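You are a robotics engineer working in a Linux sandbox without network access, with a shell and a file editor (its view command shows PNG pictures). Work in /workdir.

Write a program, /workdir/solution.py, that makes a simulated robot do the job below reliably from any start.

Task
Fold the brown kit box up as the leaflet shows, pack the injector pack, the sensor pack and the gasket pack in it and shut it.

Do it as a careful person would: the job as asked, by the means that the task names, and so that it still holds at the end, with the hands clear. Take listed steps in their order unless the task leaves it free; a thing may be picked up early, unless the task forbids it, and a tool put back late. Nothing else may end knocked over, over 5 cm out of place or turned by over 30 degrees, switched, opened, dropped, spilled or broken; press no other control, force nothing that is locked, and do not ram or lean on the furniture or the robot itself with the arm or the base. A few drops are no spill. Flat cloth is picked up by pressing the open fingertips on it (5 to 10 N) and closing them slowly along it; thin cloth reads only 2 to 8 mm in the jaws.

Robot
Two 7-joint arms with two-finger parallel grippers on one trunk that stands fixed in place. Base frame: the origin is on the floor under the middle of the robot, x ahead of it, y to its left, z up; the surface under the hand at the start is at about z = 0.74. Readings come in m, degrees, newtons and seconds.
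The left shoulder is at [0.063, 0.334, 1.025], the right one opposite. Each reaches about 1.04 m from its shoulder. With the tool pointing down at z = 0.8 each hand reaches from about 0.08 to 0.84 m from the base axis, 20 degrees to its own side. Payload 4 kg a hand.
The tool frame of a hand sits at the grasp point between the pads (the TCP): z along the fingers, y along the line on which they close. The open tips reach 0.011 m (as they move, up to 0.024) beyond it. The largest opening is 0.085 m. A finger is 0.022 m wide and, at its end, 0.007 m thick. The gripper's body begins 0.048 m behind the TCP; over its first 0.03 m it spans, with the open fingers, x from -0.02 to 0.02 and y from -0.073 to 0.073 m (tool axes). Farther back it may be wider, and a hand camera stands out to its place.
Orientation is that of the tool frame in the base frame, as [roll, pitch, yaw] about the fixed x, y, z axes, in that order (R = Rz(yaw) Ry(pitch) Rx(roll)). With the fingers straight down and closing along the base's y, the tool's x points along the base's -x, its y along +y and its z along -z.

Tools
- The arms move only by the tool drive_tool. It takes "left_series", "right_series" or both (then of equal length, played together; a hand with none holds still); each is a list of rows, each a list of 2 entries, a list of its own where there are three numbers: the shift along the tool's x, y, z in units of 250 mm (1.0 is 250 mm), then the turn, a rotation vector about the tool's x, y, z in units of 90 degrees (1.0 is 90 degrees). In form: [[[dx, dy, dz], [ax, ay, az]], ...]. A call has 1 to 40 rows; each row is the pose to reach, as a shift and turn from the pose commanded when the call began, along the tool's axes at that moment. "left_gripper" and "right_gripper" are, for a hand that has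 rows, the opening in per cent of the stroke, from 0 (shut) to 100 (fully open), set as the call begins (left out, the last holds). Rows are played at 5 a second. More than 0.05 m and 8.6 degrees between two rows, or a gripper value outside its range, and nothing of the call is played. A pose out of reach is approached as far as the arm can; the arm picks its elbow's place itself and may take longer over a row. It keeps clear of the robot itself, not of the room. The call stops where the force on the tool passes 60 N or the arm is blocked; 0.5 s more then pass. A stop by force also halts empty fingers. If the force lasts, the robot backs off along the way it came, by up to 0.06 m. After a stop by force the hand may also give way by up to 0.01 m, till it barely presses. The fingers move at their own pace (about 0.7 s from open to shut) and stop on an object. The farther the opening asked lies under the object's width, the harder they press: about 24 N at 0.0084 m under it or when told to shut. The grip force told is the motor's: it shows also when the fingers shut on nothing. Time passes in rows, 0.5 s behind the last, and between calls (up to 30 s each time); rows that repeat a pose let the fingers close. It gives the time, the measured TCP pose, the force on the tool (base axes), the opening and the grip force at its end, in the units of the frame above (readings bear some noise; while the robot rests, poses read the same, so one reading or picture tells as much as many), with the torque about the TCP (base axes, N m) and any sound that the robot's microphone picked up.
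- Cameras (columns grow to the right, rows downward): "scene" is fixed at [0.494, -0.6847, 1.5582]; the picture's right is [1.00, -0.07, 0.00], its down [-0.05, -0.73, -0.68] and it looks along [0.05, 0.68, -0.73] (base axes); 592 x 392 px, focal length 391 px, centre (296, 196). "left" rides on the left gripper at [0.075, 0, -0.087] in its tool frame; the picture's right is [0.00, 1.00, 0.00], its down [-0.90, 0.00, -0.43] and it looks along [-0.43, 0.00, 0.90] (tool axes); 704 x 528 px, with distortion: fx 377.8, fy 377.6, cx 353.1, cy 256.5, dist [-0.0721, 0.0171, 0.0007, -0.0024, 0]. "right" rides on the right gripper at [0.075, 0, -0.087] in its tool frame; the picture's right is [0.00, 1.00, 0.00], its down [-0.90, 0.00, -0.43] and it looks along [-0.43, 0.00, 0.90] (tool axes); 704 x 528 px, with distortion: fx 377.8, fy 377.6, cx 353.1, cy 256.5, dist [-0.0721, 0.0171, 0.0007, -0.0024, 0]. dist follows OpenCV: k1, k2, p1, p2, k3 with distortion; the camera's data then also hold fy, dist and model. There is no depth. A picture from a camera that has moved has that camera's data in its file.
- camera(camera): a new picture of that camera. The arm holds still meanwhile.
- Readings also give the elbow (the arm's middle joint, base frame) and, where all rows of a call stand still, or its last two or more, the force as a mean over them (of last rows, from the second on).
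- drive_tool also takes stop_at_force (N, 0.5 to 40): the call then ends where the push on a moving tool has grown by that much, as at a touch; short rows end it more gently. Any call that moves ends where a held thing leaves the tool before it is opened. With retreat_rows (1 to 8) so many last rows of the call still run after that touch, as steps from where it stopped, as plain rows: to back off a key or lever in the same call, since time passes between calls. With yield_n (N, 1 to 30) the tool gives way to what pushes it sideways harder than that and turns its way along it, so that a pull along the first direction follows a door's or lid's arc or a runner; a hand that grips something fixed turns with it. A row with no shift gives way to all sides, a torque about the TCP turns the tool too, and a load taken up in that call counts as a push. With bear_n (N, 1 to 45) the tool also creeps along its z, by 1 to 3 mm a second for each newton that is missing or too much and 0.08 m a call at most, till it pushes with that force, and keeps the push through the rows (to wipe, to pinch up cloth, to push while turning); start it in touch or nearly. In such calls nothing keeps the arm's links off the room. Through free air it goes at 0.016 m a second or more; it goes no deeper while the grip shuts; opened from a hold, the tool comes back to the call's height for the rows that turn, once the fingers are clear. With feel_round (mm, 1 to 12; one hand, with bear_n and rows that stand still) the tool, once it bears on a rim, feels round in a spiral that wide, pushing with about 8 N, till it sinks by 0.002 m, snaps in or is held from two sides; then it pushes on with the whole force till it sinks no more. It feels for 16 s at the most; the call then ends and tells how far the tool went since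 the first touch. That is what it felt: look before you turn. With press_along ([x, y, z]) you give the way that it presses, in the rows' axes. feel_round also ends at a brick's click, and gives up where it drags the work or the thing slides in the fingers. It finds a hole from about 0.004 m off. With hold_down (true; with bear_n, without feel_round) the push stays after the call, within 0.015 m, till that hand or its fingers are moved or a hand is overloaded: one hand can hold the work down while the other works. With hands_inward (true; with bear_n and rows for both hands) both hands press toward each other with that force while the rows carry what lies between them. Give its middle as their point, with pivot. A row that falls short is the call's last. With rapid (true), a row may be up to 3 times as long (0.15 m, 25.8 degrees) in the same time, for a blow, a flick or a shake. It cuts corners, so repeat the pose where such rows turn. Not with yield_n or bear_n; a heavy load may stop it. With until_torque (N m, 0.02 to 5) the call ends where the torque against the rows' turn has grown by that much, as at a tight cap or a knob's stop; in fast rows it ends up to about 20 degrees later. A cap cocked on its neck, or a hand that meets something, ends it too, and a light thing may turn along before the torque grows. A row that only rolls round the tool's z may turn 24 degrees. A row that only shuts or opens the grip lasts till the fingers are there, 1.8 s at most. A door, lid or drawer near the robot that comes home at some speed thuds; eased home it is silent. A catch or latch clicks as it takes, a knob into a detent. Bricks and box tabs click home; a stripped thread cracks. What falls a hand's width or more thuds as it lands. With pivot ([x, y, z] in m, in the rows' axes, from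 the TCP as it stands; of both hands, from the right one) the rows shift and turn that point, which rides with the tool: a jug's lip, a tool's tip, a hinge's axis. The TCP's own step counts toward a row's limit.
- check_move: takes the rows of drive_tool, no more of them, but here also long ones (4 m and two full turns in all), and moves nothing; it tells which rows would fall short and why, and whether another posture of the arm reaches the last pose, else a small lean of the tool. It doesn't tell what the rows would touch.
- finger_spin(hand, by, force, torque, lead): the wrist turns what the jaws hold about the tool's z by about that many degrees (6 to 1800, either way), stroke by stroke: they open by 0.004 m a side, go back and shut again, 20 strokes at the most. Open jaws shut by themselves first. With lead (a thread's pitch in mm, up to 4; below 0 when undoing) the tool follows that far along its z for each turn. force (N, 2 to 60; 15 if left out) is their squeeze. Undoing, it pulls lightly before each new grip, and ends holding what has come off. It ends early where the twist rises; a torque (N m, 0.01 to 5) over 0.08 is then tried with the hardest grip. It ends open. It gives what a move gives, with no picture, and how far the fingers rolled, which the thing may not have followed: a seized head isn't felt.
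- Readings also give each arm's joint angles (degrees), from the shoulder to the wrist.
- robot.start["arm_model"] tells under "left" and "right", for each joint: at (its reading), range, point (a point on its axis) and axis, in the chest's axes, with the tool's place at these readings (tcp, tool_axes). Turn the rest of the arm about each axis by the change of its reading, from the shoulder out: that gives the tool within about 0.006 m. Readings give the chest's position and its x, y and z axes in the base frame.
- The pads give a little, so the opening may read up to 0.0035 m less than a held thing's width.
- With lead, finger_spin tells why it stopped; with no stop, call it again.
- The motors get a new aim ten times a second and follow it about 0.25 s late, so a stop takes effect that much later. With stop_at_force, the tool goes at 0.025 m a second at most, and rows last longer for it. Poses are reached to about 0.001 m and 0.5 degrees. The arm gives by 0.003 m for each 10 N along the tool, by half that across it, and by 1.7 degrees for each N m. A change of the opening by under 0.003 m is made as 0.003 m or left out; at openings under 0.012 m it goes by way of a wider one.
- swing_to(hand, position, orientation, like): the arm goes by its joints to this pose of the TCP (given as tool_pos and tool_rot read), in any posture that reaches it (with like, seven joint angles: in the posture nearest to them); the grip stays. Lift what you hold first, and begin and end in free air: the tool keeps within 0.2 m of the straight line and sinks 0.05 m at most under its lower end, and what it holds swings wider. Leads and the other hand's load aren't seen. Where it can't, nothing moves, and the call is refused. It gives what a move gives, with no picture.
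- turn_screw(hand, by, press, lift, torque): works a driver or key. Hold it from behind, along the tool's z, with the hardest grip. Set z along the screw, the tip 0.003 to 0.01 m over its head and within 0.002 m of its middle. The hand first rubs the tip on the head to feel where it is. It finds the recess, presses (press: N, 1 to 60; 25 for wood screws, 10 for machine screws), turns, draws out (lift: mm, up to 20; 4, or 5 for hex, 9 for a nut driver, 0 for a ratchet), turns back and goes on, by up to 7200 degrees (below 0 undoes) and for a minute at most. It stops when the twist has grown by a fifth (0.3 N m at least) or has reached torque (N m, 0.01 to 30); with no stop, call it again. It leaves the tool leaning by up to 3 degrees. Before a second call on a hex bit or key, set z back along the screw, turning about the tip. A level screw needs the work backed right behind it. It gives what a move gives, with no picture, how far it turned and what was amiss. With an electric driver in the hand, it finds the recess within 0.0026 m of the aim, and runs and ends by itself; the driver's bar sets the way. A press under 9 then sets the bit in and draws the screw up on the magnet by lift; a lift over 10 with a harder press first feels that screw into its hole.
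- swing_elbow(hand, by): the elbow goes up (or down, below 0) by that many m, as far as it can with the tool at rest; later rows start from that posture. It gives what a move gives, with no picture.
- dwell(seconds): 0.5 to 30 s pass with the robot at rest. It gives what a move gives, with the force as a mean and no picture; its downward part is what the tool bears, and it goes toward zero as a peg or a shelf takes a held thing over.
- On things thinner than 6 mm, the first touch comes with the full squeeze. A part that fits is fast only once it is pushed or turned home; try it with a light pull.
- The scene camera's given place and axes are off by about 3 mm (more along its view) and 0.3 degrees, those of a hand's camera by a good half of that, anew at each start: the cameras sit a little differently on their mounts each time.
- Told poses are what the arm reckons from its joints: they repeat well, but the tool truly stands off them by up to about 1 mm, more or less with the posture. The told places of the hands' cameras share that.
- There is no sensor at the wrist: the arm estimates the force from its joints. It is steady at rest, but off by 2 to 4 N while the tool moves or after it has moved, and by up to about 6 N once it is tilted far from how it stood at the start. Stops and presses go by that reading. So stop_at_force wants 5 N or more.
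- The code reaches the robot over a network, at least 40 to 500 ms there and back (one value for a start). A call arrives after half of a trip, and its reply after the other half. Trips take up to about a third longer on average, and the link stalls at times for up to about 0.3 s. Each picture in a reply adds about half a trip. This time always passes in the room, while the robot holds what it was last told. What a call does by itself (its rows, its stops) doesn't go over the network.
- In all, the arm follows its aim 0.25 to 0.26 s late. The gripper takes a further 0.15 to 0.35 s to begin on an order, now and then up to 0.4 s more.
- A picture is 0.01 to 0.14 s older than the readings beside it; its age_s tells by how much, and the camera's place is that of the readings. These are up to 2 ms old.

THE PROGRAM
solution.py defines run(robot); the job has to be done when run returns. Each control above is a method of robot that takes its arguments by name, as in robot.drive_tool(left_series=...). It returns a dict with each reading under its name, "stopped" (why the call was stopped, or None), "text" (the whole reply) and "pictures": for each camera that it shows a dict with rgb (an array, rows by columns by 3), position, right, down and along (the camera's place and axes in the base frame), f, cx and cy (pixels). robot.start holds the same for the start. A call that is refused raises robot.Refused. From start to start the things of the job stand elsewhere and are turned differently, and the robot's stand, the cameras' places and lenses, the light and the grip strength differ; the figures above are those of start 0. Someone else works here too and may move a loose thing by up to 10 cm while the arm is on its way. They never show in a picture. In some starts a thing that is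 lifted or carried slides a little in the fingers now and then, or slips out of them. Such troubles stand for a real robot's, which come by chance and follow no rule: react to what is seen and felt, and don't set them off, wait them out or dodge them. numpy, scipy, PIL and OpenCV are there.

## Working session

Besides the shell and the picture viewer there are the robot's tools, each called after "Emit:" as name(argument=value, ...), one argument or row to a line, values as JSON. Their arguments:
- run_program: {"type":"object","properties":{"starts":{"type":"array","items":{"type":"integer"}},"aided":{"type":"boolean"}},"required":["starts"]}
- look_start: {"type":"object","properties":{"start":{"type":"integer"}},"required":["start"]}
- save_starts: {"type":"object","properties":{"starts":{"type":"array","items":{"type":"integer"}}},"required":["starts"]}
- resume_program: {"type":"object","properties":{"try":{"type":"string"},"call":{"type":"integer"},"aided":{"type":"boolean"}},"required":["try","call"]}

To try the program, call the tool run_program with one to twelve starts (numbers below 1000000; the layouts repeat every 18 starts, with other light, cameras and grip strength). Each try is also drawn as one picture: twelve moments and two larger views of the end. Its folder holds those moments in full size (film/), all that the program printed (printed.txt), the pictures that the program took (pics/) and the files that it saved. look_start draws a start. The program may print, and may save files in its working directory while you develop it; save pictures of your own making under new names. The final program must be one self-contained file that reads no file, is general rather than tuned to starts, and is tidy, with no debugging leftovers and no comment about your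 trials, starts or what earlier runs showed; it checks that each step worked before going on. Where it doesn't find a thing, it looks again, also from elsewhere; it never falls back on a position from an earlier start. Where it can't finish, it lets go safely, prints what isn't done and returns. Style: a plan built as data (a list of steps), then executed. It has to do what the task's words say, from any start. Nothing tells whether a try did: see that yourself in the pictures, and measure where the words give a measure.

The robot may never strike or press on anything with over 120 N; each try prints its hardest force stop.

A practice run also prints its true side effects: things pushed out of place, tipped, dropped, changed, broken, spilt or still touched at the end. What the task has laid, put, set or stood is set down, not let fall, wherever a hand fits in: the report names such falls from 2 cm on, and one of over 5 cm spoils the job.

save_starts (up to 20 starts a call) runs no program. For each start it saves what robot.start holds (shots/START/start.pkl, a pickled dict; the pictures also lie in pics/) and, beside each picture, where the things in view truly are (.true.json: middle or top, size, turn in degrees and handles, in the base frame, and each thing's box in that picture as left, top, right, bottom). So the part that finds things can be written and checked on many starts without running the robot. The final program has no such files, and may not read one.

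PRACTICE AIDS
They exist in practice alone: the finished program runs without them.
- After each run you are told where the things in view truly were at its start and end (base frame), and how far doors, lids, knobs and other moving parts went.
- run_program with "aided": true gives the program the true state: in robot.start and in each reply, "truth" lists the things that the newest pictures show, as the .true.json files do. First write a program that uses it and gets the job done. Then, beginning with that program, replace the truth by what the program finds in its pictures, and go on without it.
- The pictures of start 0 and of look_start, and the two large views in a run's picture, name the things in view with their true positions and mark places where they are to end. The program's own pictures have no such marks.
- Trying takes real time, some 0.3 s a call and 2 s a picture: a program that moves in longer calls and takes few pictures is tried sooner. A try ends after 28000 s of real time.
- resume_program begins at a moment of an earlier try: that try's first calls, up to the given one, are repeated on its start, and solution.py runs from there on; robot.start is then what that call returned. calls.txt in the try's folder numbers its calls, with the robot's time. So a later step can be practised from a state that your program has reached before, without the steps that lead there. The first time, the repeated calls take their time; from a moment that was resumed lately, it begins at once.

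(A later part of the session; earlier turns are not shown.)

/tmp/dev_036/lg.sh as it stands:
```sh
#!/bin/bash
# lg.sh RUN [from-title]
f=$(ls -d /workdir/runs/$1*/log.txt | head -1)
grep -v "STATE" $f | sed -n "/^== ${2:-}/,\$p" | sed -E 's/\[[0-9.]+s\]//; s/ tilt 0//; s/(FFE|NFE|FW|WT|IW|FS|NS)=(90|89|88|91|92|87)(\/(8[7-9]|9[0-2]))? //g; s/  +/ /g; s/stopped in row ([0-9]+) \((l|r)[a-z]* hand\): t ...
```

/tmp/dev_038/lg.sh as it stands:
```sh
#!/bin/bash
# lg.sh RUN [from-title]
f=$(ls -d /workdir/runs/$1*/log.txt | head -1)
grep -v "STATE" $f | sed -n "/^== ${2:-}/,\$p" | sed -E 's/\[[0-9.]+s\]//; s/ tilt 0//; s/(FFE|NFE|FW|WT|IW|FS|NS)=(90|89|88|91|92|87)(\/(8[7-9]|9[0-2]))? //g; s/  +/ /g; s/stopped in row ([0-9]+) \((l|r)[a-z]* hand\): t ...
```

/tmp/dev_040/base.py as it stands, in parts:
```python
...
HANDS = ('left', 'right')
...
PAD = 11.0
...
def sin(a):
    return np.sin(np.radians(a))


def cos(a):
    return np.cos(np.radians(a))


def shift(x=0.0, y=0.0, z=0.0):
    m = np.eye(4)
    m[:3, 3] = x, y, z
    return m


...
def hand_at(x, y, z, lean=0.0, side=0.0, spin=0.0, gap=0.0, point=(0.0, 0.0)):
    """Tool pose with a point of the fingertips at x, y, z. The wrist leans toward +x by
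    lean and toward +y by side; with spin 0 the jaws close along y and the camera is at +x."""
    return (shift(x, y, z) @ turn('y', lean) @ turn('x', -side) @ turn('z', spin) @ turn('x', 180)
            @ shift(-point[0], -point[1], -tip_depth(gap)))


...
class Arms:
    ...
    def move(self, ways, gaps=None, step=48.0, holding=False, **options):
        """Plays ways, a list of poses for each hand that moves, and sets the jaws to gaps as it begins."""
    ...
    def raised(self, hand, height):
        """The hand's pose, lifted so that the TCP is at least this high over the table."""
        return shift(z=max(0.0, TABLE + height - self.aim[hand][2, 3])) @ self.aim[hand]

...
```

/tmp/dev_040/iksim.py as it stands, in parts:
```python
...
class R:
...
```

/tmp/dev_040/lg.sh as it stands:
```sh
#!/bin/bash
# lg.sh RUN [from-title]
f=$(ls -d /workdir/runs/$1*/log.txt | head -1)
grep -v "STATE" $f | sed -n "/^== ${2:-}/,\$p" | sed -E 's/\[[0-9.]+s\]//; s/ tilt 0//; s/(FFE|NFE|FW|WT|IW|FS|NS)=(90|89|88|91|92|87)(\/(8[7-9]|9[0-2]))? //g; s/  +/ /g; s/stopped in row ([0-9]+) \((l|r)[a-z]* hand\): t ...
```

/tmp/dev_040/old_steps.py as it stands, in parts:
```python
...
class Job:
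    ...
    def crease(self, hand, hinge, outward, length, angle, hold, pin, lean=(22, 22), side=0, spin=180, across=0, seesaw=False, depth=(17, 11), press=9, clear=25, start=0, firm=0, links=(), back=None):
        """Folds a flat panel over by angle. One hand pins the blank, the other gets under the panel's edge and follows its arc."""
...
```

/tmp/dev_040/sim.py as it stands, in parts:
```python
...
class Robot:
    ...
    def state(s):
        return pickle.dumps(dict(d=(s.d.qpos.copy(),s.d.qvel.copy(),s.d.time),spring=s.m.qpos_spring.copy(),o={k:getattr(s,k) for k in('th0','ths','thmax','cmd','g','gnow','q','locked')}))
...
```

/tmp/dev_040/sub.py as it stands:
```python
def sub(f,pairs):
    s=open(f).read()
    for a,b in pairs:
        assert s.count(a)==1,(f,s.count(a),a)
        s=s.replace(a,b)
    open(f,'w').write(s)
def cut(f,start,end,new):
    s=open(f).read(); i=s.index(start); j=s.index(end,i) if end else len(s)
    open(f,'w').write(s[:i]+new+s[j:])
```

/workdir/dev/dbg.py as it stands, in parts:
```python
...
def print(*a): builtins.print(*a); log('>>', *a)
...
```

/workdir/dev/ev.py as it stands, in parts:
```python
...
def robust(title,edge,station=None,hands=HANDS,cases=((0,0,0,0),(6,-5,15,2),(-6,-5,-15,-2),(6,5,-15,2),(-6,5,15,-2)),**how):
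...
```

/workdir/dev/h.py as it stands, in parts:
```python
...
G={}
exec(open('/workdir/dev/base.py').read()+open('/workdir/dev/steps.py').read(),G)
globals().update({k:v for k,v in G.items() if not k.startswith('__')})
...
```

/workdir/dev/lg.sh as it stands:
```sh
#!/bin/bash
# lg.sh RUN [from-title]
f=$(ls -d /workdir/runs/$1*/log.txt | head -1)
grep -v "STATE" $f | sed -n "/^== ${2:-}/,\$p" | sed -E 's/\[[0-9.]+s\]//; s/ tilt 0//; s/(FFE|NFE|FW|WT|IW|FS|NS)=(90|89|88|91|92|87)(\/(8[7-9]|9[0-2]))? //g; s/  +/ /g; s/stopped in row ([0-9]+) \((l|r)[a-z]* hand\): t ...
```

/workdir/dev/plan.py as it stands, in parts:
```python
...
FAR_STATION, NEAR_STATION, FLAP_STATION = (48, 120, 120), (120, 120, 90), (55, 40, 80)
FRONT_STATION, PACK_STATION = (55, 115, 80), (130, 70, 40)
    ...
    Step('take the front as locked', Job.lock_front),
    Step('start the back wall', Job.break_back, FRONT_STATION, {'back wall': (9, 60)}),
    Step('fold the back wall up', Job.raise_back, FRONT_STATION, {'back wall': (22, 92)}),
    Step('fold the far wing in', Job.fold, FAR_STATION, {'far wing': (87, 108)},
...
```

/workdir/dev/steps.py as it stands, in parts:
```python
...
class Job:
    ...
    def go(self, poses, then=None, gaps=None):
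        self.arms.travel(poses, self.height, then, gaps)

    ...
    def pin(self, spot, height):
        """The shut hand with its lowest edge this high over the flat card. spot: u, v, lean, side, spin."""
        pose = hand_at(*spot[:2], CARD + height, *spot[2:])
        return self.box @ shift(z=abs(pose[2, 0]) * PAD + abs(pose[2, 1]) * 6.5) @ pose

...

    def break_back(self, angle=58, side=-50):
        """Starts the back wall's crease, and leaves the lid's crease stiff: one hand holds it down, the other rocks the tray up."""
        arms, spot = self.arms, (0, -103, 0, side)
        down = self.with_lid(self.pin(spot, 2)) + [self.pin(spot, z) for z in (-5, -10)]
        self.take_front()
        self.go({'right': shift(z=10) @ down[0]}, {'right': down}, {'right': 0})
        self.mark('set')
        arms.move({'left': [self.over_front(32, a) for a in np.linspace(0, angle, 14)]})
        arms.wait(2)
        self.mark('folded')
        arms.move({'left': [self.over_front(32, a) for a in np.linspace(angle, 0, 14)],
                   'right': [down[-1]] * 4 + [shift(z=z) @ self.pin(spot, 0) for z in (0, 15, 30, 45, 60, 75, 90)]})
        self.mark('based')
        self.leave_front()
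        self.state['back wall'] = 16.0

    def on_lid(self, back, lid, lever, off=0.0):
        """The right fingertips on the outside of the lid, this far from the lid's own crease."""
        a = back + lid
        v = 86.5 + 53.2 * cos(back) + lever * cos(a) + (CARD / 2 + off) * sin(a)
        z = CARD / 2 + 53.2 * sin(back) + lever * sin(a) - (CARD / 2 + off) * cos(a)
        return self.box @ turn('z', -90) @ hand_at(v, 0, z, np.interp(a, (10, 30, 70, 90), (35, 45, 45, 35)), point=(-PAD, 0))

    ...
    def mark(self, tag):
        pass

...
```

```bash
cd /workdir; cat > /tmp/e6.py <<'E'
exec(open('/workdir/dev/sub.py').read())
cut('/workdir/dev/steps.py','    def break_back(self','    def on_lid(','''    def break_back(self, lever=135, angle=56, sides=(15, 28)):
        """Starts the back wall's crease. Lifting by the near wing, and not by the far end, leaves the lid's crease stiff."""
        arms, spot = self.arms, (0, -35, 0, 15, 90)

        def finger(a, inward=0.0):
            return self.box @ shift(-142.3 + inward, -86.5 - lever * cos(a), lever * sin(a)) @ hand_at(
                0, 0, 0, -25, np.interp(a, (0, angle), sides), point=(PAD, 0)) @ shift(z=17)

        self.go({'left': self.pin(spot, 12), 'right': finger(0, -25)}, {'left': [self.pin(spot, z) for z in (2, -5, -10)]}, dict.fromkeys(HANDS, 0))
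        arms.move({'right': [finger(0, -8), finger(0)] + [finger(a, 3) for a in np.linspace(0, angle, 14)]})
        self.mark('folded')
        arms.move({'right': [finger(a) for a in np.linspace(angle, 5, 6)] + [finger(5, -25), shift(z=100) @ finger(5, -25)],
                   'left': [arms.aim['left']] * 7 + [shift(z=20) @ arms.aim['left'], arms.raised('left', 130)]})
        self.state['back wall'] = 13.0

''')
sub('/workdir/dev/plan.py',[("Job.break_back, FRONT_STATION","Job.break_back, NEAR_STATION"),("Job.raise_back, FRONT_STATION","Job.raise_back, NEAR_STATION")])
E
python3 /tmp/e6.py; cat > /tmp/k1.py <<'E'
__name__='x'
exec(open('/workdir/dev/ev.py').read())
for edge in (300,350,450):
  for sides in ((15,15),(15,28),(22,30),(28,34)):
    R.gaps=[]; print(edge,sides,robust('start the back wall',edge,sides=sides),'%.0f'%min(R.gaps)[0],min(R.gaps)[1])
for edge in (300,350,450):
    for st in (NEAR_STATION,FRONT_STATION,PACK_STATION):
        R.gaps=[]; print(edge,st,robust('fold the back wall up',edge,st),'%.0f'%min(R.gaps)[0],min(R.gaps)[1])
E
python3 /tmp/k1.py
```

```text
300 (15, 15)  l d[382,512] s 20 j6> 16 j7 104 dq  9| r d[295,608] s 13 j6> 18 j7 147 dq 11| 102 finger/finger
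300 (15, 28)  l d[382,512] s 20 j6> 16 j7 104 dq  9| r d[295,608] s 13 j6> 18 j7 147 dq 11| 101 finger/finger
300 (22, 30)  l d[382,512] s 20 j6> 16 j7 104 dq  9| r d[331,608] s 22 j6> 29 j7 133 dq  8| 100 wrist/camera
300 (28, 34)  l d[382,512] s 20 j6> 16 j7 104 dq  9| r d[361,608] s 29 j6> 38 j7 126 dq  7| 94 wrist/camera
350 (15, 15)  l d[432,552] s 25 j6> 24 j7 101 dq  8| r d[300,635] s 10 j6> 14 j7 143 dq 13| 102 finger/finger
350 (15, 28)  l d[432,552] s 25 j6> 24 j7 101 dq  8| r d[300,635] s 10 j6> 14 j7 143 dq 13| 101 finger/finger
350 (22, 30)  l d[432,552] s 25 j6> 24 j7 101 dq  8| r d[335,635] s 20 j6> 26 j7 127 dq  8| 100 wrist/camera
350 (28, 34)  l d[432,552] s 25 j6> 24 j7 101 dq  8| r d[365,635] s 27 j6> 35 j7 120 dq  7| 94 wrist/camera
450 (15, 15)  l d[532,637] s 28 j6> 39 j7 100 dq  8| r d[334,698] s 11 j6>  5 j7 114 dq 13| 101 finger/finger
450 (15, 28)  l d[532,637] s 28 j6> 39 j7 100 dq  8| r d[334,698] s 11 j6>  5 j7 114 dq 13| 84 forearm/forearm
450 (22, 30)  l d[532,637] s 28 j6> 39 j7 100 dq  8| r d[365,698] s 19 j6> 21 j7 109 dq 12| 82 forearm/forearm
450 (28, 34)  l d[532,637] s 28 j6> 39 j7 100 dq  8| r d[392,698] s 25 j6> 31 j7 105 dq 12| 80 forearm/forearm
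300 (120, 120, 90)  l d[376,512] s 31 j6> 29 j7  37 dq  7| r d[347,608] s 18 j6> 31 j7  60 dq 20| 104 finger/finger
300 (55, 115, 80)  l d[318,467] s 20 j6> 23 j7  62 dq  8| r d[283,566] s 13 j6> 25 j7  55 dq 25| 104 finger/finger
300 (130, 70, 40)  l d[403,532] s 33 j6> 32 j7  40 dq  6| r d[352,588] s 21 j6> 34 j7  56 dq 17| 104 finger/finger
350 (120, 120, 90)  l d[425,552] s 35 j6> 34 j7  31 dq  6| r d[395,635] s 22 j6> 36 j7  63 dq 17| 104 finger/finger
350 (55, 115, 80)  l d[367,505] s 29 j6> 29 j7  41 dq  7| r d[330,589] s 18 j6> 31 j7  57 dq 20| 104 finger/finger
350 (130, 70, 40)  l d[452,572] s 34 j6> 37 j7  35 dq  6| r d[401,618] s 25 j6> 39 j7  59 dq 15| 104 finger/finger
450 (120, 120, 90)  l d[526,637] s 28 j6> 46 j7  25 dq  6| r d[492,698] s 28 j6> 47 j7  72 dq 13| 104 finger/finger
450 (55, 115, 80)  l d[467,587] s 33 j6> 39 j7  31 dq  6| r d[427,645] s 26 j6> 41 j7  64 dq 15| 104 finger/finger
450 (130, 70, 40)  l d[551,658] s 27 j6> 49 j7  29 dq  6| r d[500,685] s 28 j6> 50 j7  68 dq 12| 104 finger/finger
```

```bash
cd /workdir; sed -i 's/sides=(15, 28)/sides=(24, 32)/' dev/steps.py; CL=35 python3 dev/fake.py 4 7 2>&1 | cut -c1-220; python3 dev/mk.py "resume=042_start21:start the back wall"
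```

```text
--- 4 edge 303 The box is folded, packed and shut.
   t=512 calls=180 sen>[388. 440.] inj>[411.  20.] sen>[391.  86.] gas>[477.  77.]
--- 7 edge 453 The box is folded, packed and shut.
   t=517 calls=180 inj>[563. 440.] inj>[561.  -9.] sen>[541.  57.] gas>[627.  48.]
resume 042_start21 call 135
1222 lines
```

Emit:
resume_program(
  try="042_start21",
  call=135,
  aided=true,
)

```text
start 21: the program ran to its end; ended at 606 s after 144 calls; force stops 0; side effects: none; picture: runs/043_start21/film.png
truly, at the start (base frame, m): brown kit box middle [0.572, 0.078, 0.741], turned 178.0 degrees; injector pack middle [0.804, 0.256, 0.753], turned 174.0 degrees; brown kit box inside top [0.572, 0.077, 0.743], turned 178.0 degrees; sensor pack middle [0.506, 0.35, 0.753], turned 143.0 degrees; gasket pack middle [0.504, -0.47, 0.75], turned 150.0 degrees; brown kit box right front ear middle [0.448, 0.195, 0.741], turned to -0.0 degrees (shut 90.0, open 0.0); brown kit box lid flap middle [0.562, -0.246, 0.741], turned to 0.0 degrees (shut 90.0, open 0.0); brown kit box right lid wing middle [0.447, -0.142, 0.741], turned to 0.0 degrees (shut 90.0, open 0.0); brown kit box wall top middle [0.577, 0.221, 0.741], turned to -0.0 degrees (shut 90.0, open 0.0); brown kit box lid middle [0.565, -0.143, 0.741], turned to 0.0 degrees (shut 90.0, open 0.0); brown kit box inner wall middle [0.578, 0.251, 0.741], turned to -0.0 degrees (shut 90.0, open 0.0); brown kit box front wall middle [0.576, 0.192, 0.741], turned to -0.0 degrees (shut 90.0, open 0.0); brown kit box right side middle [0.444, 0.083, 0.741], turned to 0.0 degrees (shut 90.0, open 0.0); brown kit box back wall middle [0.568, -0.035, 0.741], turned to -0.0 degrees (shut 90.0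, open 0.0); brown kit box right back ear middle [0.441, -0.03, 0.741], turned to 0.0 degrees (shut 90.0, open 0.0); brown kit box left lid wing middle [0.682, -0.15, 0.741], turned to 0.0 degrees (shut 90.0, open 0.0)
truly, at the end (base frame, m): brown kit box middle [0.533, 0.053, 0.741], turned 180.0 degrees; brown kit box wall top middle [0.533, 0.137, 0.795], turned to 85.6 degrees (shut 90.0, open 0.0); brown kit box back wall middle [0.532, -0.035, 0.768], turned to 87.6 degrees (shut 90.0, open 0.0); brown kit box left back ear middle [0.605, -0.031, 0.768], turned to 89.5 degrees (shut 90.0, open 0.0); brown kit box lid flap middle [0.533, 0.128, 0.773], turned to 87.5 degrees (shut 90.0, open 0.0); brown kit box front wall middle [0.533, 0.14, 0.768], turned to 89.5 degrees (shut 90.0, open 0.0); brown kit box inner wall middle [0.533, 0.133, 0.769], turned to 93.6 degrees (shut 90.0, open 0.0); brown kit box lid middle [0.533, 0.046, 0.795], turned to 92.2 degrees (shut 90.0, open 0.0); brown kit box left front ear middle [0.605, 0.136, 0.768], turned to 89.6 degrees (shut 90.0, open 0.0); brown kit box left lid wing middle [0.629, 0.049, 0.774], turned to 93.4 degrees (shut 90.0, open 0.0); brown kit box left side middle [0.634, 0.053, 0.768], turned to 89.8 degrees (shut 90.0, open 0.0); brown kit box right lid wing middle [0.437, 0.05, 0.774], turned to 93.6 degrees (shut 90.0, open 0.0); brown kit box right side middle [0.431, 0.053, 0.768], turned to 89.3 degrees (shut 90.0, open 0.0); kit box leaflet middle [0.941, -0.068, 0.873], turned -81.0 degrees
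truly, parts that move: brown kit box right front ear turns from 90 (shut) to 0 (open) degrees: -0 at the start, -27.9 to 151.4 on the way, 89.6 at the end; brown kit box lid flap turns from 90 (shut) to 0 (open) degrees: 0 at the start, 0 to 104.1 on the way, 87.5 at the end; brown kit box right lid wing turns from 90 (shut) to 0 (open) degrees: 0 at the start, 0 to 165.1 on the way, 93.6 at the end; brown kit box wall top turns from 90 (shut) to 0 (open) degrees: -0 at the start, -0 to 98.5 on the way, 85.6 at the end; brown kit box lid turns from 90 (shut) to 0 (open) degrees: 0 at the start, -1.4 to 92.2 on the way, 92.2 at the end; brown kit box inner wall turns from 90 (shut) to 0 (open) degrees: -0 at the start, -0 to 109 on the way, 93.6 at the end; brown kit box front wall turns from 90 (shut) to 0 (open) degrees: -0 at the start, -0 to 90.5 on the way, 89.5 at the end; brown kit box right side turns from 90 (shut) to 0 (open) degrees: 0 at the start, 0 to 146.7 on the way, 89.3 at the end
The box is folded, packed and shut.
```

```bash
cd /workdir; dev/lg.sh 043_start21 | sed -E 's/(FBE|NBE|IW|WT)=[0-9\/]+ //g' | cut -c1-170 | head -60
```

```text
== start the back wall #135 t=283 edge=402.0
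 front #138 t=290 box [ 0.4 -0.6] 0.5 l[ 0 -1 1]g9.6 r[-2 3 1]g85.3
 fit #143 t=296 0.94 at (121,100,0.0) err (-0.2,-0.4,0.0) 
 folded #145 t=306 BW=48 NWG=6 box [ 2.2 -0.6] 1.0 l[-3 1 18]g0.0 r[-4 0 2]g0.0
 fit #149 t=312 0.93 at (122,99,1.0) err (0.3,0.0,-0.0) BW=12/13 
== fold the back wall up #149 t=312 edge=402.0
 front #152 t=320 BW=13 box [-0.3 0. ] 0.0 l[-3 0 2]g9.6 r[-1 1 1]g85.3
 up #154 t=329 BW=70 L=43 NWG=1 box [-0.3 0. ] 0.0 l[-1 2 0]g9.6 r[-4 -4 -1]g0.0
 firm #155 t=330 BW=71 L=43 NWG=1 box [-0.3 0. ] 0.0 l[-2 1 0]g9.6 r[-3 -3 0]g0.0
 fit #163 t=343 0.64 at (122,100,1.0) err (-0.7,0.8,-0.0) BW=42/28 L=0/20 
== fold the far wing in #163 t=343 edge=402.0
 front #166 t=351 BW=28 box [-0.3 -0.8] 0.0 l[-1 -1 0]g9.6 r[0 2 0]g85.3
 fit #171 t=357 0.71 at (48,120,-0.1) err (-0.3,0.3,-0.1) BW=36/26 L=0/18 
 set #173 t=370 BW=25 FWG=35 L=10 NWG=1 box [ 2.8 -2.8] -1.9 tilt 34 l[-3 2 23]g86.8 r[ 6 -3 -2]g0.0
 folded #175 t=377 BW=25 FWG=164 L=10 NWG=1 box [ 4.8 -2.8] -1.9 tilt 34 l[-4 1 22]g86.8 r[ 2 -1 3]g0.0
 ! #176 held-left l10
 fit #180 t=384 0.87 at (48,113,0.5) err (-0.3,0.1,-0.5) BW=29/24 L=0/15 FWG=94/94 
== fold the near wing in #180 t=384 edge=402.0
 front #183 t=392 BW=24 box [ 0.3 -0.1] 0.5 l[-2 -1 1]g9.6 r[-1 0 0]g85.3
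 fit #188 t=398 0.87 at (120,100,-0.3) err (0.3,0.3,-0.3) BW=29/24 L=0/15 FWG=93/94 
 set #189 t=406 BW=24 FWG=94 L=10 NWG=1 box [-0.3 -1.6] 0.3 tilt 33 l[-1 -1 -2]g0.0 r[-7 -3 18]g0.0
 folded #191 t=415 BW=24 FWG=94 L=10 NWG=165 box [ 5. -0.6] -0.7 tilt 33 l[-2 0 4]g0.0 r[-4 -3 17]g0.0
 fit #195 t=421 0.91 at (125,101,-0.7) err (-0.2,0.1,0.3) BW=28 L=0/14 FWG=94/94 NWG=91/94 
== fold the tuck flap in #195 t=421 edge=402.0
 front #198 t=429 BW=23 box [ 0.2 -1.1] -0.3 l[-1 1 0]g9.6 r[-1 1 1]g85.3
 fit #203 t=435 0.88 at (55,68,0.0) err (-0.4,0.5,0.0) BW=27/23 L=0/16 FWG=94/94 NWG=88/94 
 set #204 t=443 BW=24 FWG=94 L=9 NWG=94 box [ 0.4 -0.8] 0.0 tilt 33 l[-4 3 15]g0.0 r[-4 -1 -1]g0.0
 folded #206 t=451 BW=24 FWG=94 F=100 L=8 NWG=94 box [5.4 1.3] 0.0 tilt 32 l[-2 4 12]g0.0 r[-4 -5 -1]g0.0
 fit #210 t=457 0.89 at (60,69,-0.2) err (-0.4,-0.3,-0.2) BW=28 L=0/14 FWG=94/94 NWG=90/94 F=66/55 
== pack the injector pack #210 t=457 edge=402.0
 front #213 t=465 BW=23 F=55 box [ 0.4 -0.7] 0.2 l[ 0 -1 0]g9.6 r[-1 3 0]g85.3
 fit #218 t=471 0.89 at (130,50,-0.4) err (-0.6,0.6,-0.4) BW=29/23 L=0/15 FWG=94/94 NWG=91/94 F=66/55 
 packs inj [804.5 255.5] e[ 0.5 -0.5 -0.4]
 off #222 left [0.7 0.3 2.9] 0.4
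 packs inj [804. 255.3] e[-0. -0.7 -0.3]
 held #226 t=483 FWG=94 F=55 L=15 NWG=94 box [ 0.6 -0.6] 0.4 l[-1 -1 2]g39.3 r[-1 1 1]g85.3
 down #228 t=488 BW=23 FWG=94 F=55 L=15 NWG=94 box [ 0.6 -0.6] 0.4 l[-1 -2 0]g39.3 r[-1 1 1]g85.3
 packs inj [712.6 439.5] e[ 0.6 -0.5 -0.3]
 held #234 t=498 BW=23 FWG=94 F=55 L=15 NWG=94 box [ 0.6 -0.6] 0.4 l[ 0 -1 1]g39.3 r[-2 2 2]g85.3
 down #236 t=507 BW=23 L=15 box [-0.4 -0.6] 0.4 l[-1 0 4]g39.3 r[-2 2 3]g85.3
 off #238 left [-0.3 -0.8 -2.2] 0.3
 fit #240 t=512 0.90 at (130,50,-0.4) err (0.4,0.6,-0.4) BW=29/23 L=0/15 FWG=94/94 NWG=91/94 F=66/55 
== pack the sensor pack #240 t=512 edge=402.0
 packs sen [510.7 458.2] e[-0.3 -0.8 -0.1]
 held #245 t=522 FWG=94 F=55 L=15 NWG=94 box [-0.4 -0.6] 0.4 l[-1 -1 -1]g46.8 r[-1 1 1]g85.3
 down #247 t=529 BW=23 NWG=94 box [-0.4 -0.6] 0.4 l[ 0 -1 4]g46.8 r[-1 0 1]g85.3
 fit #251 t=534 0.90 at (131,50,-0.3) err (0.7,0.6,-0.3) BW=29/23 L=0/15 FWG=94/94 NWG=91/94 F=66/55 
== pack the gasket pack #251 t=534 edge=402.0
 packs gas [ 504.3 -470.9] e[ 0.3 -0.9 0. ]
 held #256 t=544 BW=23 FWG=94 F=55 L=15 NWG=94 box [-0.7 -0.6] 0.3 l[-1 0 0]g84.8 r[0 2 1]g50.4
 down #258 t=554 BW=23 FWG=94 box [-0.7 -0.6] 0.3 l[-2 0 -1]g84.8 r[0 0 1]g50.4
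 fit #262 t=559 0.90 at (130,49,-0.3) err (0.4,0.3,-0.3) BW=29/23 L=0/15 FWG=94/94 NWG=92/94 F=66/55 
 packs inj [507.6 0.7] e[-1.4 0.7 3.5] | sen [488.9 65.2] e[-3.1 -1.8 -2.2]
== shut the lid #262 t=559 edge=402.0
 up #265 t=574 BW=74 FWG=94 L=36 NWG=94 box [0.6 0.7] 0.3 l[0 1 0]g60.1 r[-3 -3 -1]g0.0
 lid #267 t=578 BW=90 F=55 L=61 NWG=94 box [0.6 0.7] 0.3 l[ 1 2 -1]g60.1 r[-5 -7 12]g0.0
 flap #268 t=582 BW=90 FWG=94 F=56 L=67 NWG=94 box [0.6 1.7] 0.3 l[0 0 0]g40.0 r[-4 -5 10]g0.0
 back #269 t=584 BW=90 F=56 L=67 NWG=94 box [0.6 1.7] 0.3 l[0 0 1]g40.0 r[-1 -1 -1]g0.0
 push #270 t=586 BW=89 F=101 L=69 NWG=94 box [1.6 0.7] 0.3 l[0 4 0]g40.3 r[-2 -7 1]g0.0
 in #271 t=587 BW=89 F=104 L=80 NWG=94 box [1.6 0.7] 0.3 l[0 3 0]g40.3 r[-2 -6 1]g0.0
```

```bash
cd /workdir; ls; ls dev; wc -l dev/*.py; cat dev/mk.py
```

```text
dev
pics
runs
shots
solution.py
start0
base.py
dbg.py
edges.json
ev.py
fake.py
geo.py
grid.py
h.py
iksim.py
kin.py
lg.sh
lib0.py
lib1.py
mk.py
old_steps.py
ortho.py
plan.py
poses.json
real.py
seq.py
sim.py
steps.py
sub.py
vision.py
vt.py
   225 dev/base.py
   100 dev/dbg.py
    42 dev/ev.py
    36 dev/fake.py
    29 dev/geo.py
     8 dev/grid.py
    32 dev/h.py
   104 dev/iksim.py
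    31 dev/kin.py
    24 dev/lib0.py
    83 dev/lib1.py
    21 dev/mk.py
   335 dev/old_steps.py
    18 dev/ortho.py
    56 dev/plan.py
    50 dev/real.py
    23 dev/seq.py
   217 dev/sim.py
   591 dev/steps.py
     9 dev/sub.py
   248 dev/vision.py
    32 dev/vt.py
  2314 total
"""mk.py [last=TITLE] [resume=RUN:TITLE]  builds solution.py with the logging harness; mk.py final builds it without."""
import sys,re,glob
src=''.join(open(f'/workdir/dev/{n}.py').read() for n in ('base','vision','steps','plan'))
a=dict(x.split('=',1) for x in sys.argv[1:] if '=' in x)
if 'final' in sys.argv:
    src=re.sub(r'\n *def (mark|note)\(self(, tag)?\):\n *pass\n','',src)
    src=re.sub(r'^ *self\.(mark\(.*\)|note\(\))\n','',src,flags=re.M)
else:
    src+=open('/workdir/dev/dbg.py').read()
    if 'last' in a: src+=f'LAST = {a["last"]!r}\n'
    if 'resume' in a:
        run,title=a['resume'].split(':'); d=glob.glob(f'/workdir/runs/{run}*')[0]
        L=open(d+'/log.txt').read().split('\n'); i=[k for k,l in enumerate(L) if l.startswith('== '+title)][0]
        full=re.match(r'== (.*) #(\d+)',L[i]); call=int(full.group(2))
        C={int(l.split()[0]):l.split()[-1] for l in open(d+'/calls.txt') if l.strip()}
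        while C[call]=='camera': call-=1
        src+=f'RESUME = ({full.group(1)!r}, {L[i+1].split("STATE ")[1]}, {call})\n'
        print('resume',d.split('/')[-1],'call',call)
compile(src,'solution.py','exec')
open('/workdir/solution.py','w').write(src)
print(len(src.split('\n')),'lines')
```

```bash
cd /workdir; cat dev/base.py
```

```text
import re
from collections import namedtuple

import cv2
import numpy as np
from scipy.spatial.transform import Rotation

HANDS = ('left', 'right')
SIDE = {'left': 1, 'right': -1}
OTHER = {'left': 'right', 'right': 'left'}
TABLE = 740.0
CARD = 2.6
TIP = 23.6
PAD = 11.0
SHOULDER = np.array([63.0, 334.0, 1025.0])
WRIST = 306.0
REACH = (262.0, 722.0)
POSTURE = [0, 30, 0, 85, 0, 70, 0]
GENTLE = 12


# ---------------------------------------------------------------- frames (mm, degrees)

def sin(a):
    return np.sin(np.radians(a))


def cos(a):
    return np.cos(np.radians(a))


def shift(x=0.0, y=0.0, z=0.0):
    m = np.eye(4)
    m[:3, 3] = x, y, z
    return m


def turn(axis, angle):
    i, j = {'x': (1, 2), 'y': (2, 0), 'z': (0, 1)}[axis]
    m = np.eye(4)
    m[i, i] = m[j, j] = cos(angle)
    m[j, i] = sin(angle)
    m[i, j] = -m[j, i]
    return m


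def flat(x, y, yaw):
    """A frame that lies on the table."""
    return shift(x, y, TABLE) @ turn('z', yaw)


def heading(frame):
    return np.degrees(np.arctan2(frame[1, 0], frame[0, 0]))


def tip_depth(gap):
    """How far the fingertips stand beyond the TCP at this opening."""
    return np.sqrt(57.5 ** 2 - (gap / 2 - 5.6) ** 2) - 33.6


def hand_at(x, y, z, lean=0.0, side=0.0, spin=0.0, gap=0.0, point=(0.0, 0.0)):
    """Tool pose with a point of the fingertips at x, y, z. The wrist leans toward +x by
    lean and toward +y by side; with spin 0 the jaws close along y and the camera is at +x."""
    return (shift(x, y, z) @ turn('y', lean) @ turn('x', -side) @ turn('z', spin) @ turn('x', 180)
            @ shift(-point[0], -point[1], -tip_depth(gap)))


def between(a, b, t):
    m = np.eye(4)
    spin = Rotation.from_matrix(a[:3, :3].T @ b[:3, :3]).as_rotvec()
    m[:3, :3] = a[:3, :3] @ Rotation.from_rotvec(spin * t).as_matrix()
    m[:3, 3] = a[:3, 3] + (b[:3, 3] - a[:3, 3]) * t
    return m


def apart(a, b):
    """Distance and angle between two poses."""
    return (np.linalg.norm(a[:3, 3] - b[:3, 3]),
            np.degrees(Rotation.from_matrix(a[:3, :3].T @ b[:3, :3]).magnitude()))


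def fill(last, poses, step):
    """The poses with enough others between them for the rows of a move."""
    out = []
    for pose in poses:
        distance, angle = apart(last, pose)
        n = int(max(1, np.ceil(distance / step), np.ceil(angle / 8.4)))
        out += [between(last, pose, i / n) for i in range(1, n + 1)]
        last = pose
    return out


def arm_span(hand, pose):
    """From the shoulder to the wrist."""
    return (pose @ [0, 0, -WRIST, 1])[:3] - SHOULDER * [1, SIDE[hand], 1]


def within_reach(hand, pose):
    """The pose, shifted ahead or back as far as the arm needs."""
    span = arm_span(hand, pose)
    ahead = np.sqrt(np.maximum(np.square(REACH) - span[1] ** 2 - span[2] ** 2, 0))
    return shift(np.clip(span[0], *ahead) - span[0]) @ pose


class Failed(Exception):
    pass


# ---------------------------------------------------------------- arms

class Arms:
    """Moves the hands through poses given in the base frame."""

    def __init__(self, robot):
        self.robot = robot
        self.now = robot.start
        self.aim = {h: self.pose(h) for h in HANDS}
        self.mount = {h: np.zeros(3) for h in HANDS}

    def pose(self, hand):
        m = shift(*np.multiply(self.now[hand + '_tool_pos'], 1000))
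        m[:3, :3] = Rotation.from_euler('xyz', self.now[hand + '_tool_rot'], degrees=True).as_matrix()
        return m

    def gap(self, hand):
        return self.now[hand + '_finger_gap'] * 1000

    def move(self, ways, gaps=None, step=48.0, holding=False, **options):
        """Plays ways, a list of poses for each hand that moves, and sets the jaws to gaps as it begins."""
        gaps = gaps or {}
        ways = {h: ways.get(h, [self.aim[h]]) for h in HANDS if h in ways or h in gaps}
        while ways:
            ways = {h: fill(self.aim[h], way, step) for h, way in ways.items()}
            count = max(map(len, ways.values()))
            ways = {h: way + way[-1:] * (count - len(way)) for h, way in ways.items()}
            call = {h + '_gripper': min(100.0, g / 0.85) for h, g in gaps.items()}
            for h, way in ways.items():
                call[h + '_series'] = [[list(m[:3, 3] / 250), list(Rotation.from_matrix(m[:3, :3]).as_rotvec() / (np.pi / 2))]
                                       for m in np.linalg.inv(self.aim[h]) @ np.array(way[:40])]
            self.now = self.robot.drive_tool(**call, **options)
            self.note()
            gaps, done, stop = {}, min(count, 40), self.now['stopped']
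            if 'out of reach' in self.now['text']:
                self.aim = {h: self.pose(h) for h in HANDS}
                raise Failed('a pose was out of reach')
            if stop:
                self.aim = {h: self.pose(h) for h in HANDS}
                if holding or 'held thing' not in stop:
                    raise Failed(stop)
                done = min(count - 1, int(re.search(r'row (\d+)', self.now['text']).group(1)))
            else:
                self.aim.update({h: way[done - 1] for h, way in ways.items()})
            ways = {h: way[done:] for h, way in ways.items() if done < count}

    def tried(self, ways, gaps=None, **options):
        """A move that may end early. Tells whether it went all the way."""
        try:
            self.move(ways, gaps, **options)
        except Failed:
            return False
        return True

    def firm(self, poses, rounds=2):
        """Corrects the hands' aims by what the arms give under load."""
        for _ in range(rounds):
            lags = {h: p[:3, 3] - self.pose(h)[:3, 3] for h, p in poses.items()}
            if max(map(np.linalg.norm, lags.values())) > 1.2:
                self.move({h: [shift(*lag) @ self.aim[h]] for h, lag in lags.items()})

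    def swing(self, hand, pose):
        """Takes the hand to a pose with the elbow up."""
        angles = Rotation.from_matrix(pose[:3, :3]).as_euler('xyz', degrees=True)
        try:
            self.now = self.robot.swing_to(hand=hand, position=list(pose[:3, 3] / 1000), orientation=list(angles), like=POSTURE)
        except self.robot.Refused as refusal:
            raise Failed(str(refusal))
        self.aim = {h: self.pose(h) for h in HANDS}

    def upright(self, hand):
        """Whether the elbow is over the arm and the wrist is not turned over."""
        joints = np.array(self.now[hand + '_joint angles'])
        return joints[5] > -20 and abs(joints[[0, 2, 4]]).max() < 110 and abs(joints[6]) < 170

    def settle(self, hand):
        """The elbow wanders from move to move. This brings it back to the top."""
        joints = self.now[hand + '_joint angles']
        if joints[1] < 0 or abs(joints[2] * sin(joints[1])) > 8:
            self.swing(hand, self.aim[hand])

    def view(self, hand):
        """A picture from the resting hand. In free air it stands as commanded, which corrects an aim that a stop has blurred."""
        if np.greater(apart(self.pose(hand), self.aim[hand]), (1.8, 0.9)).any():
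            self.aim[hand] = self.pose(hand)
        return View(self.robot.camera(camera=hand)['pictures'][hand], self.mount[hand])

    def note(self):
        pass

    def wait(self, seconds):
        self.now = self.robot.dwell(seconds=seconds)

    def raised(self, hand, height):
        """The hand's pose, lifted so that the TCP is at least this high over the table."""
        return shift(z=max(0.0, TABLE + height - self.aim[hand][2, 3])) @ self.aim[hand]

    def stages(self, hand, pose, height):
        """A way up, across and down to a pose. The wrist never spins through the half turn."""
        start = self.raised(hand, height)
        end = shift(z=max(0.0, TABLE + height - pose[2, 3])) @ pose
        middle = between(start, end, 0.5)
        a, b = heading(start), heading(end)
        if abs(a - b) > 150:
            middle[:3, :3] = hand_at(0, 0, 0, spin=(a + b) / 2)[:3, :3]
        return [self.aim[hand], within_reach(hand, start), middle, within_reach(hand, end), pose]

    def travel(self, poses, height, then=None, gaps=None):
        """Takes the hands to these poses at a safe height, in step with each other, and on through those in then."""
        stages = {h: self.stages(h, p, height) for h, p in poses.items()}
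        ways = {h: [] for h in poses}
        for i in range(4):
            rows = max(len(fill(s[i], [s[i + 1]], 46)) for s in stages.values())
            for h, s in stages.items():
                way = [between(s[i], s[i + 1], (row + 1) / rows) for row in range(rows)]
                ways[h] += [within_reach(h, p) for p in way] if i in (1, 2) else way
        self.move({h: way + (then or {}).get(h, []) for h, way in ways.items()}, gaps)
```

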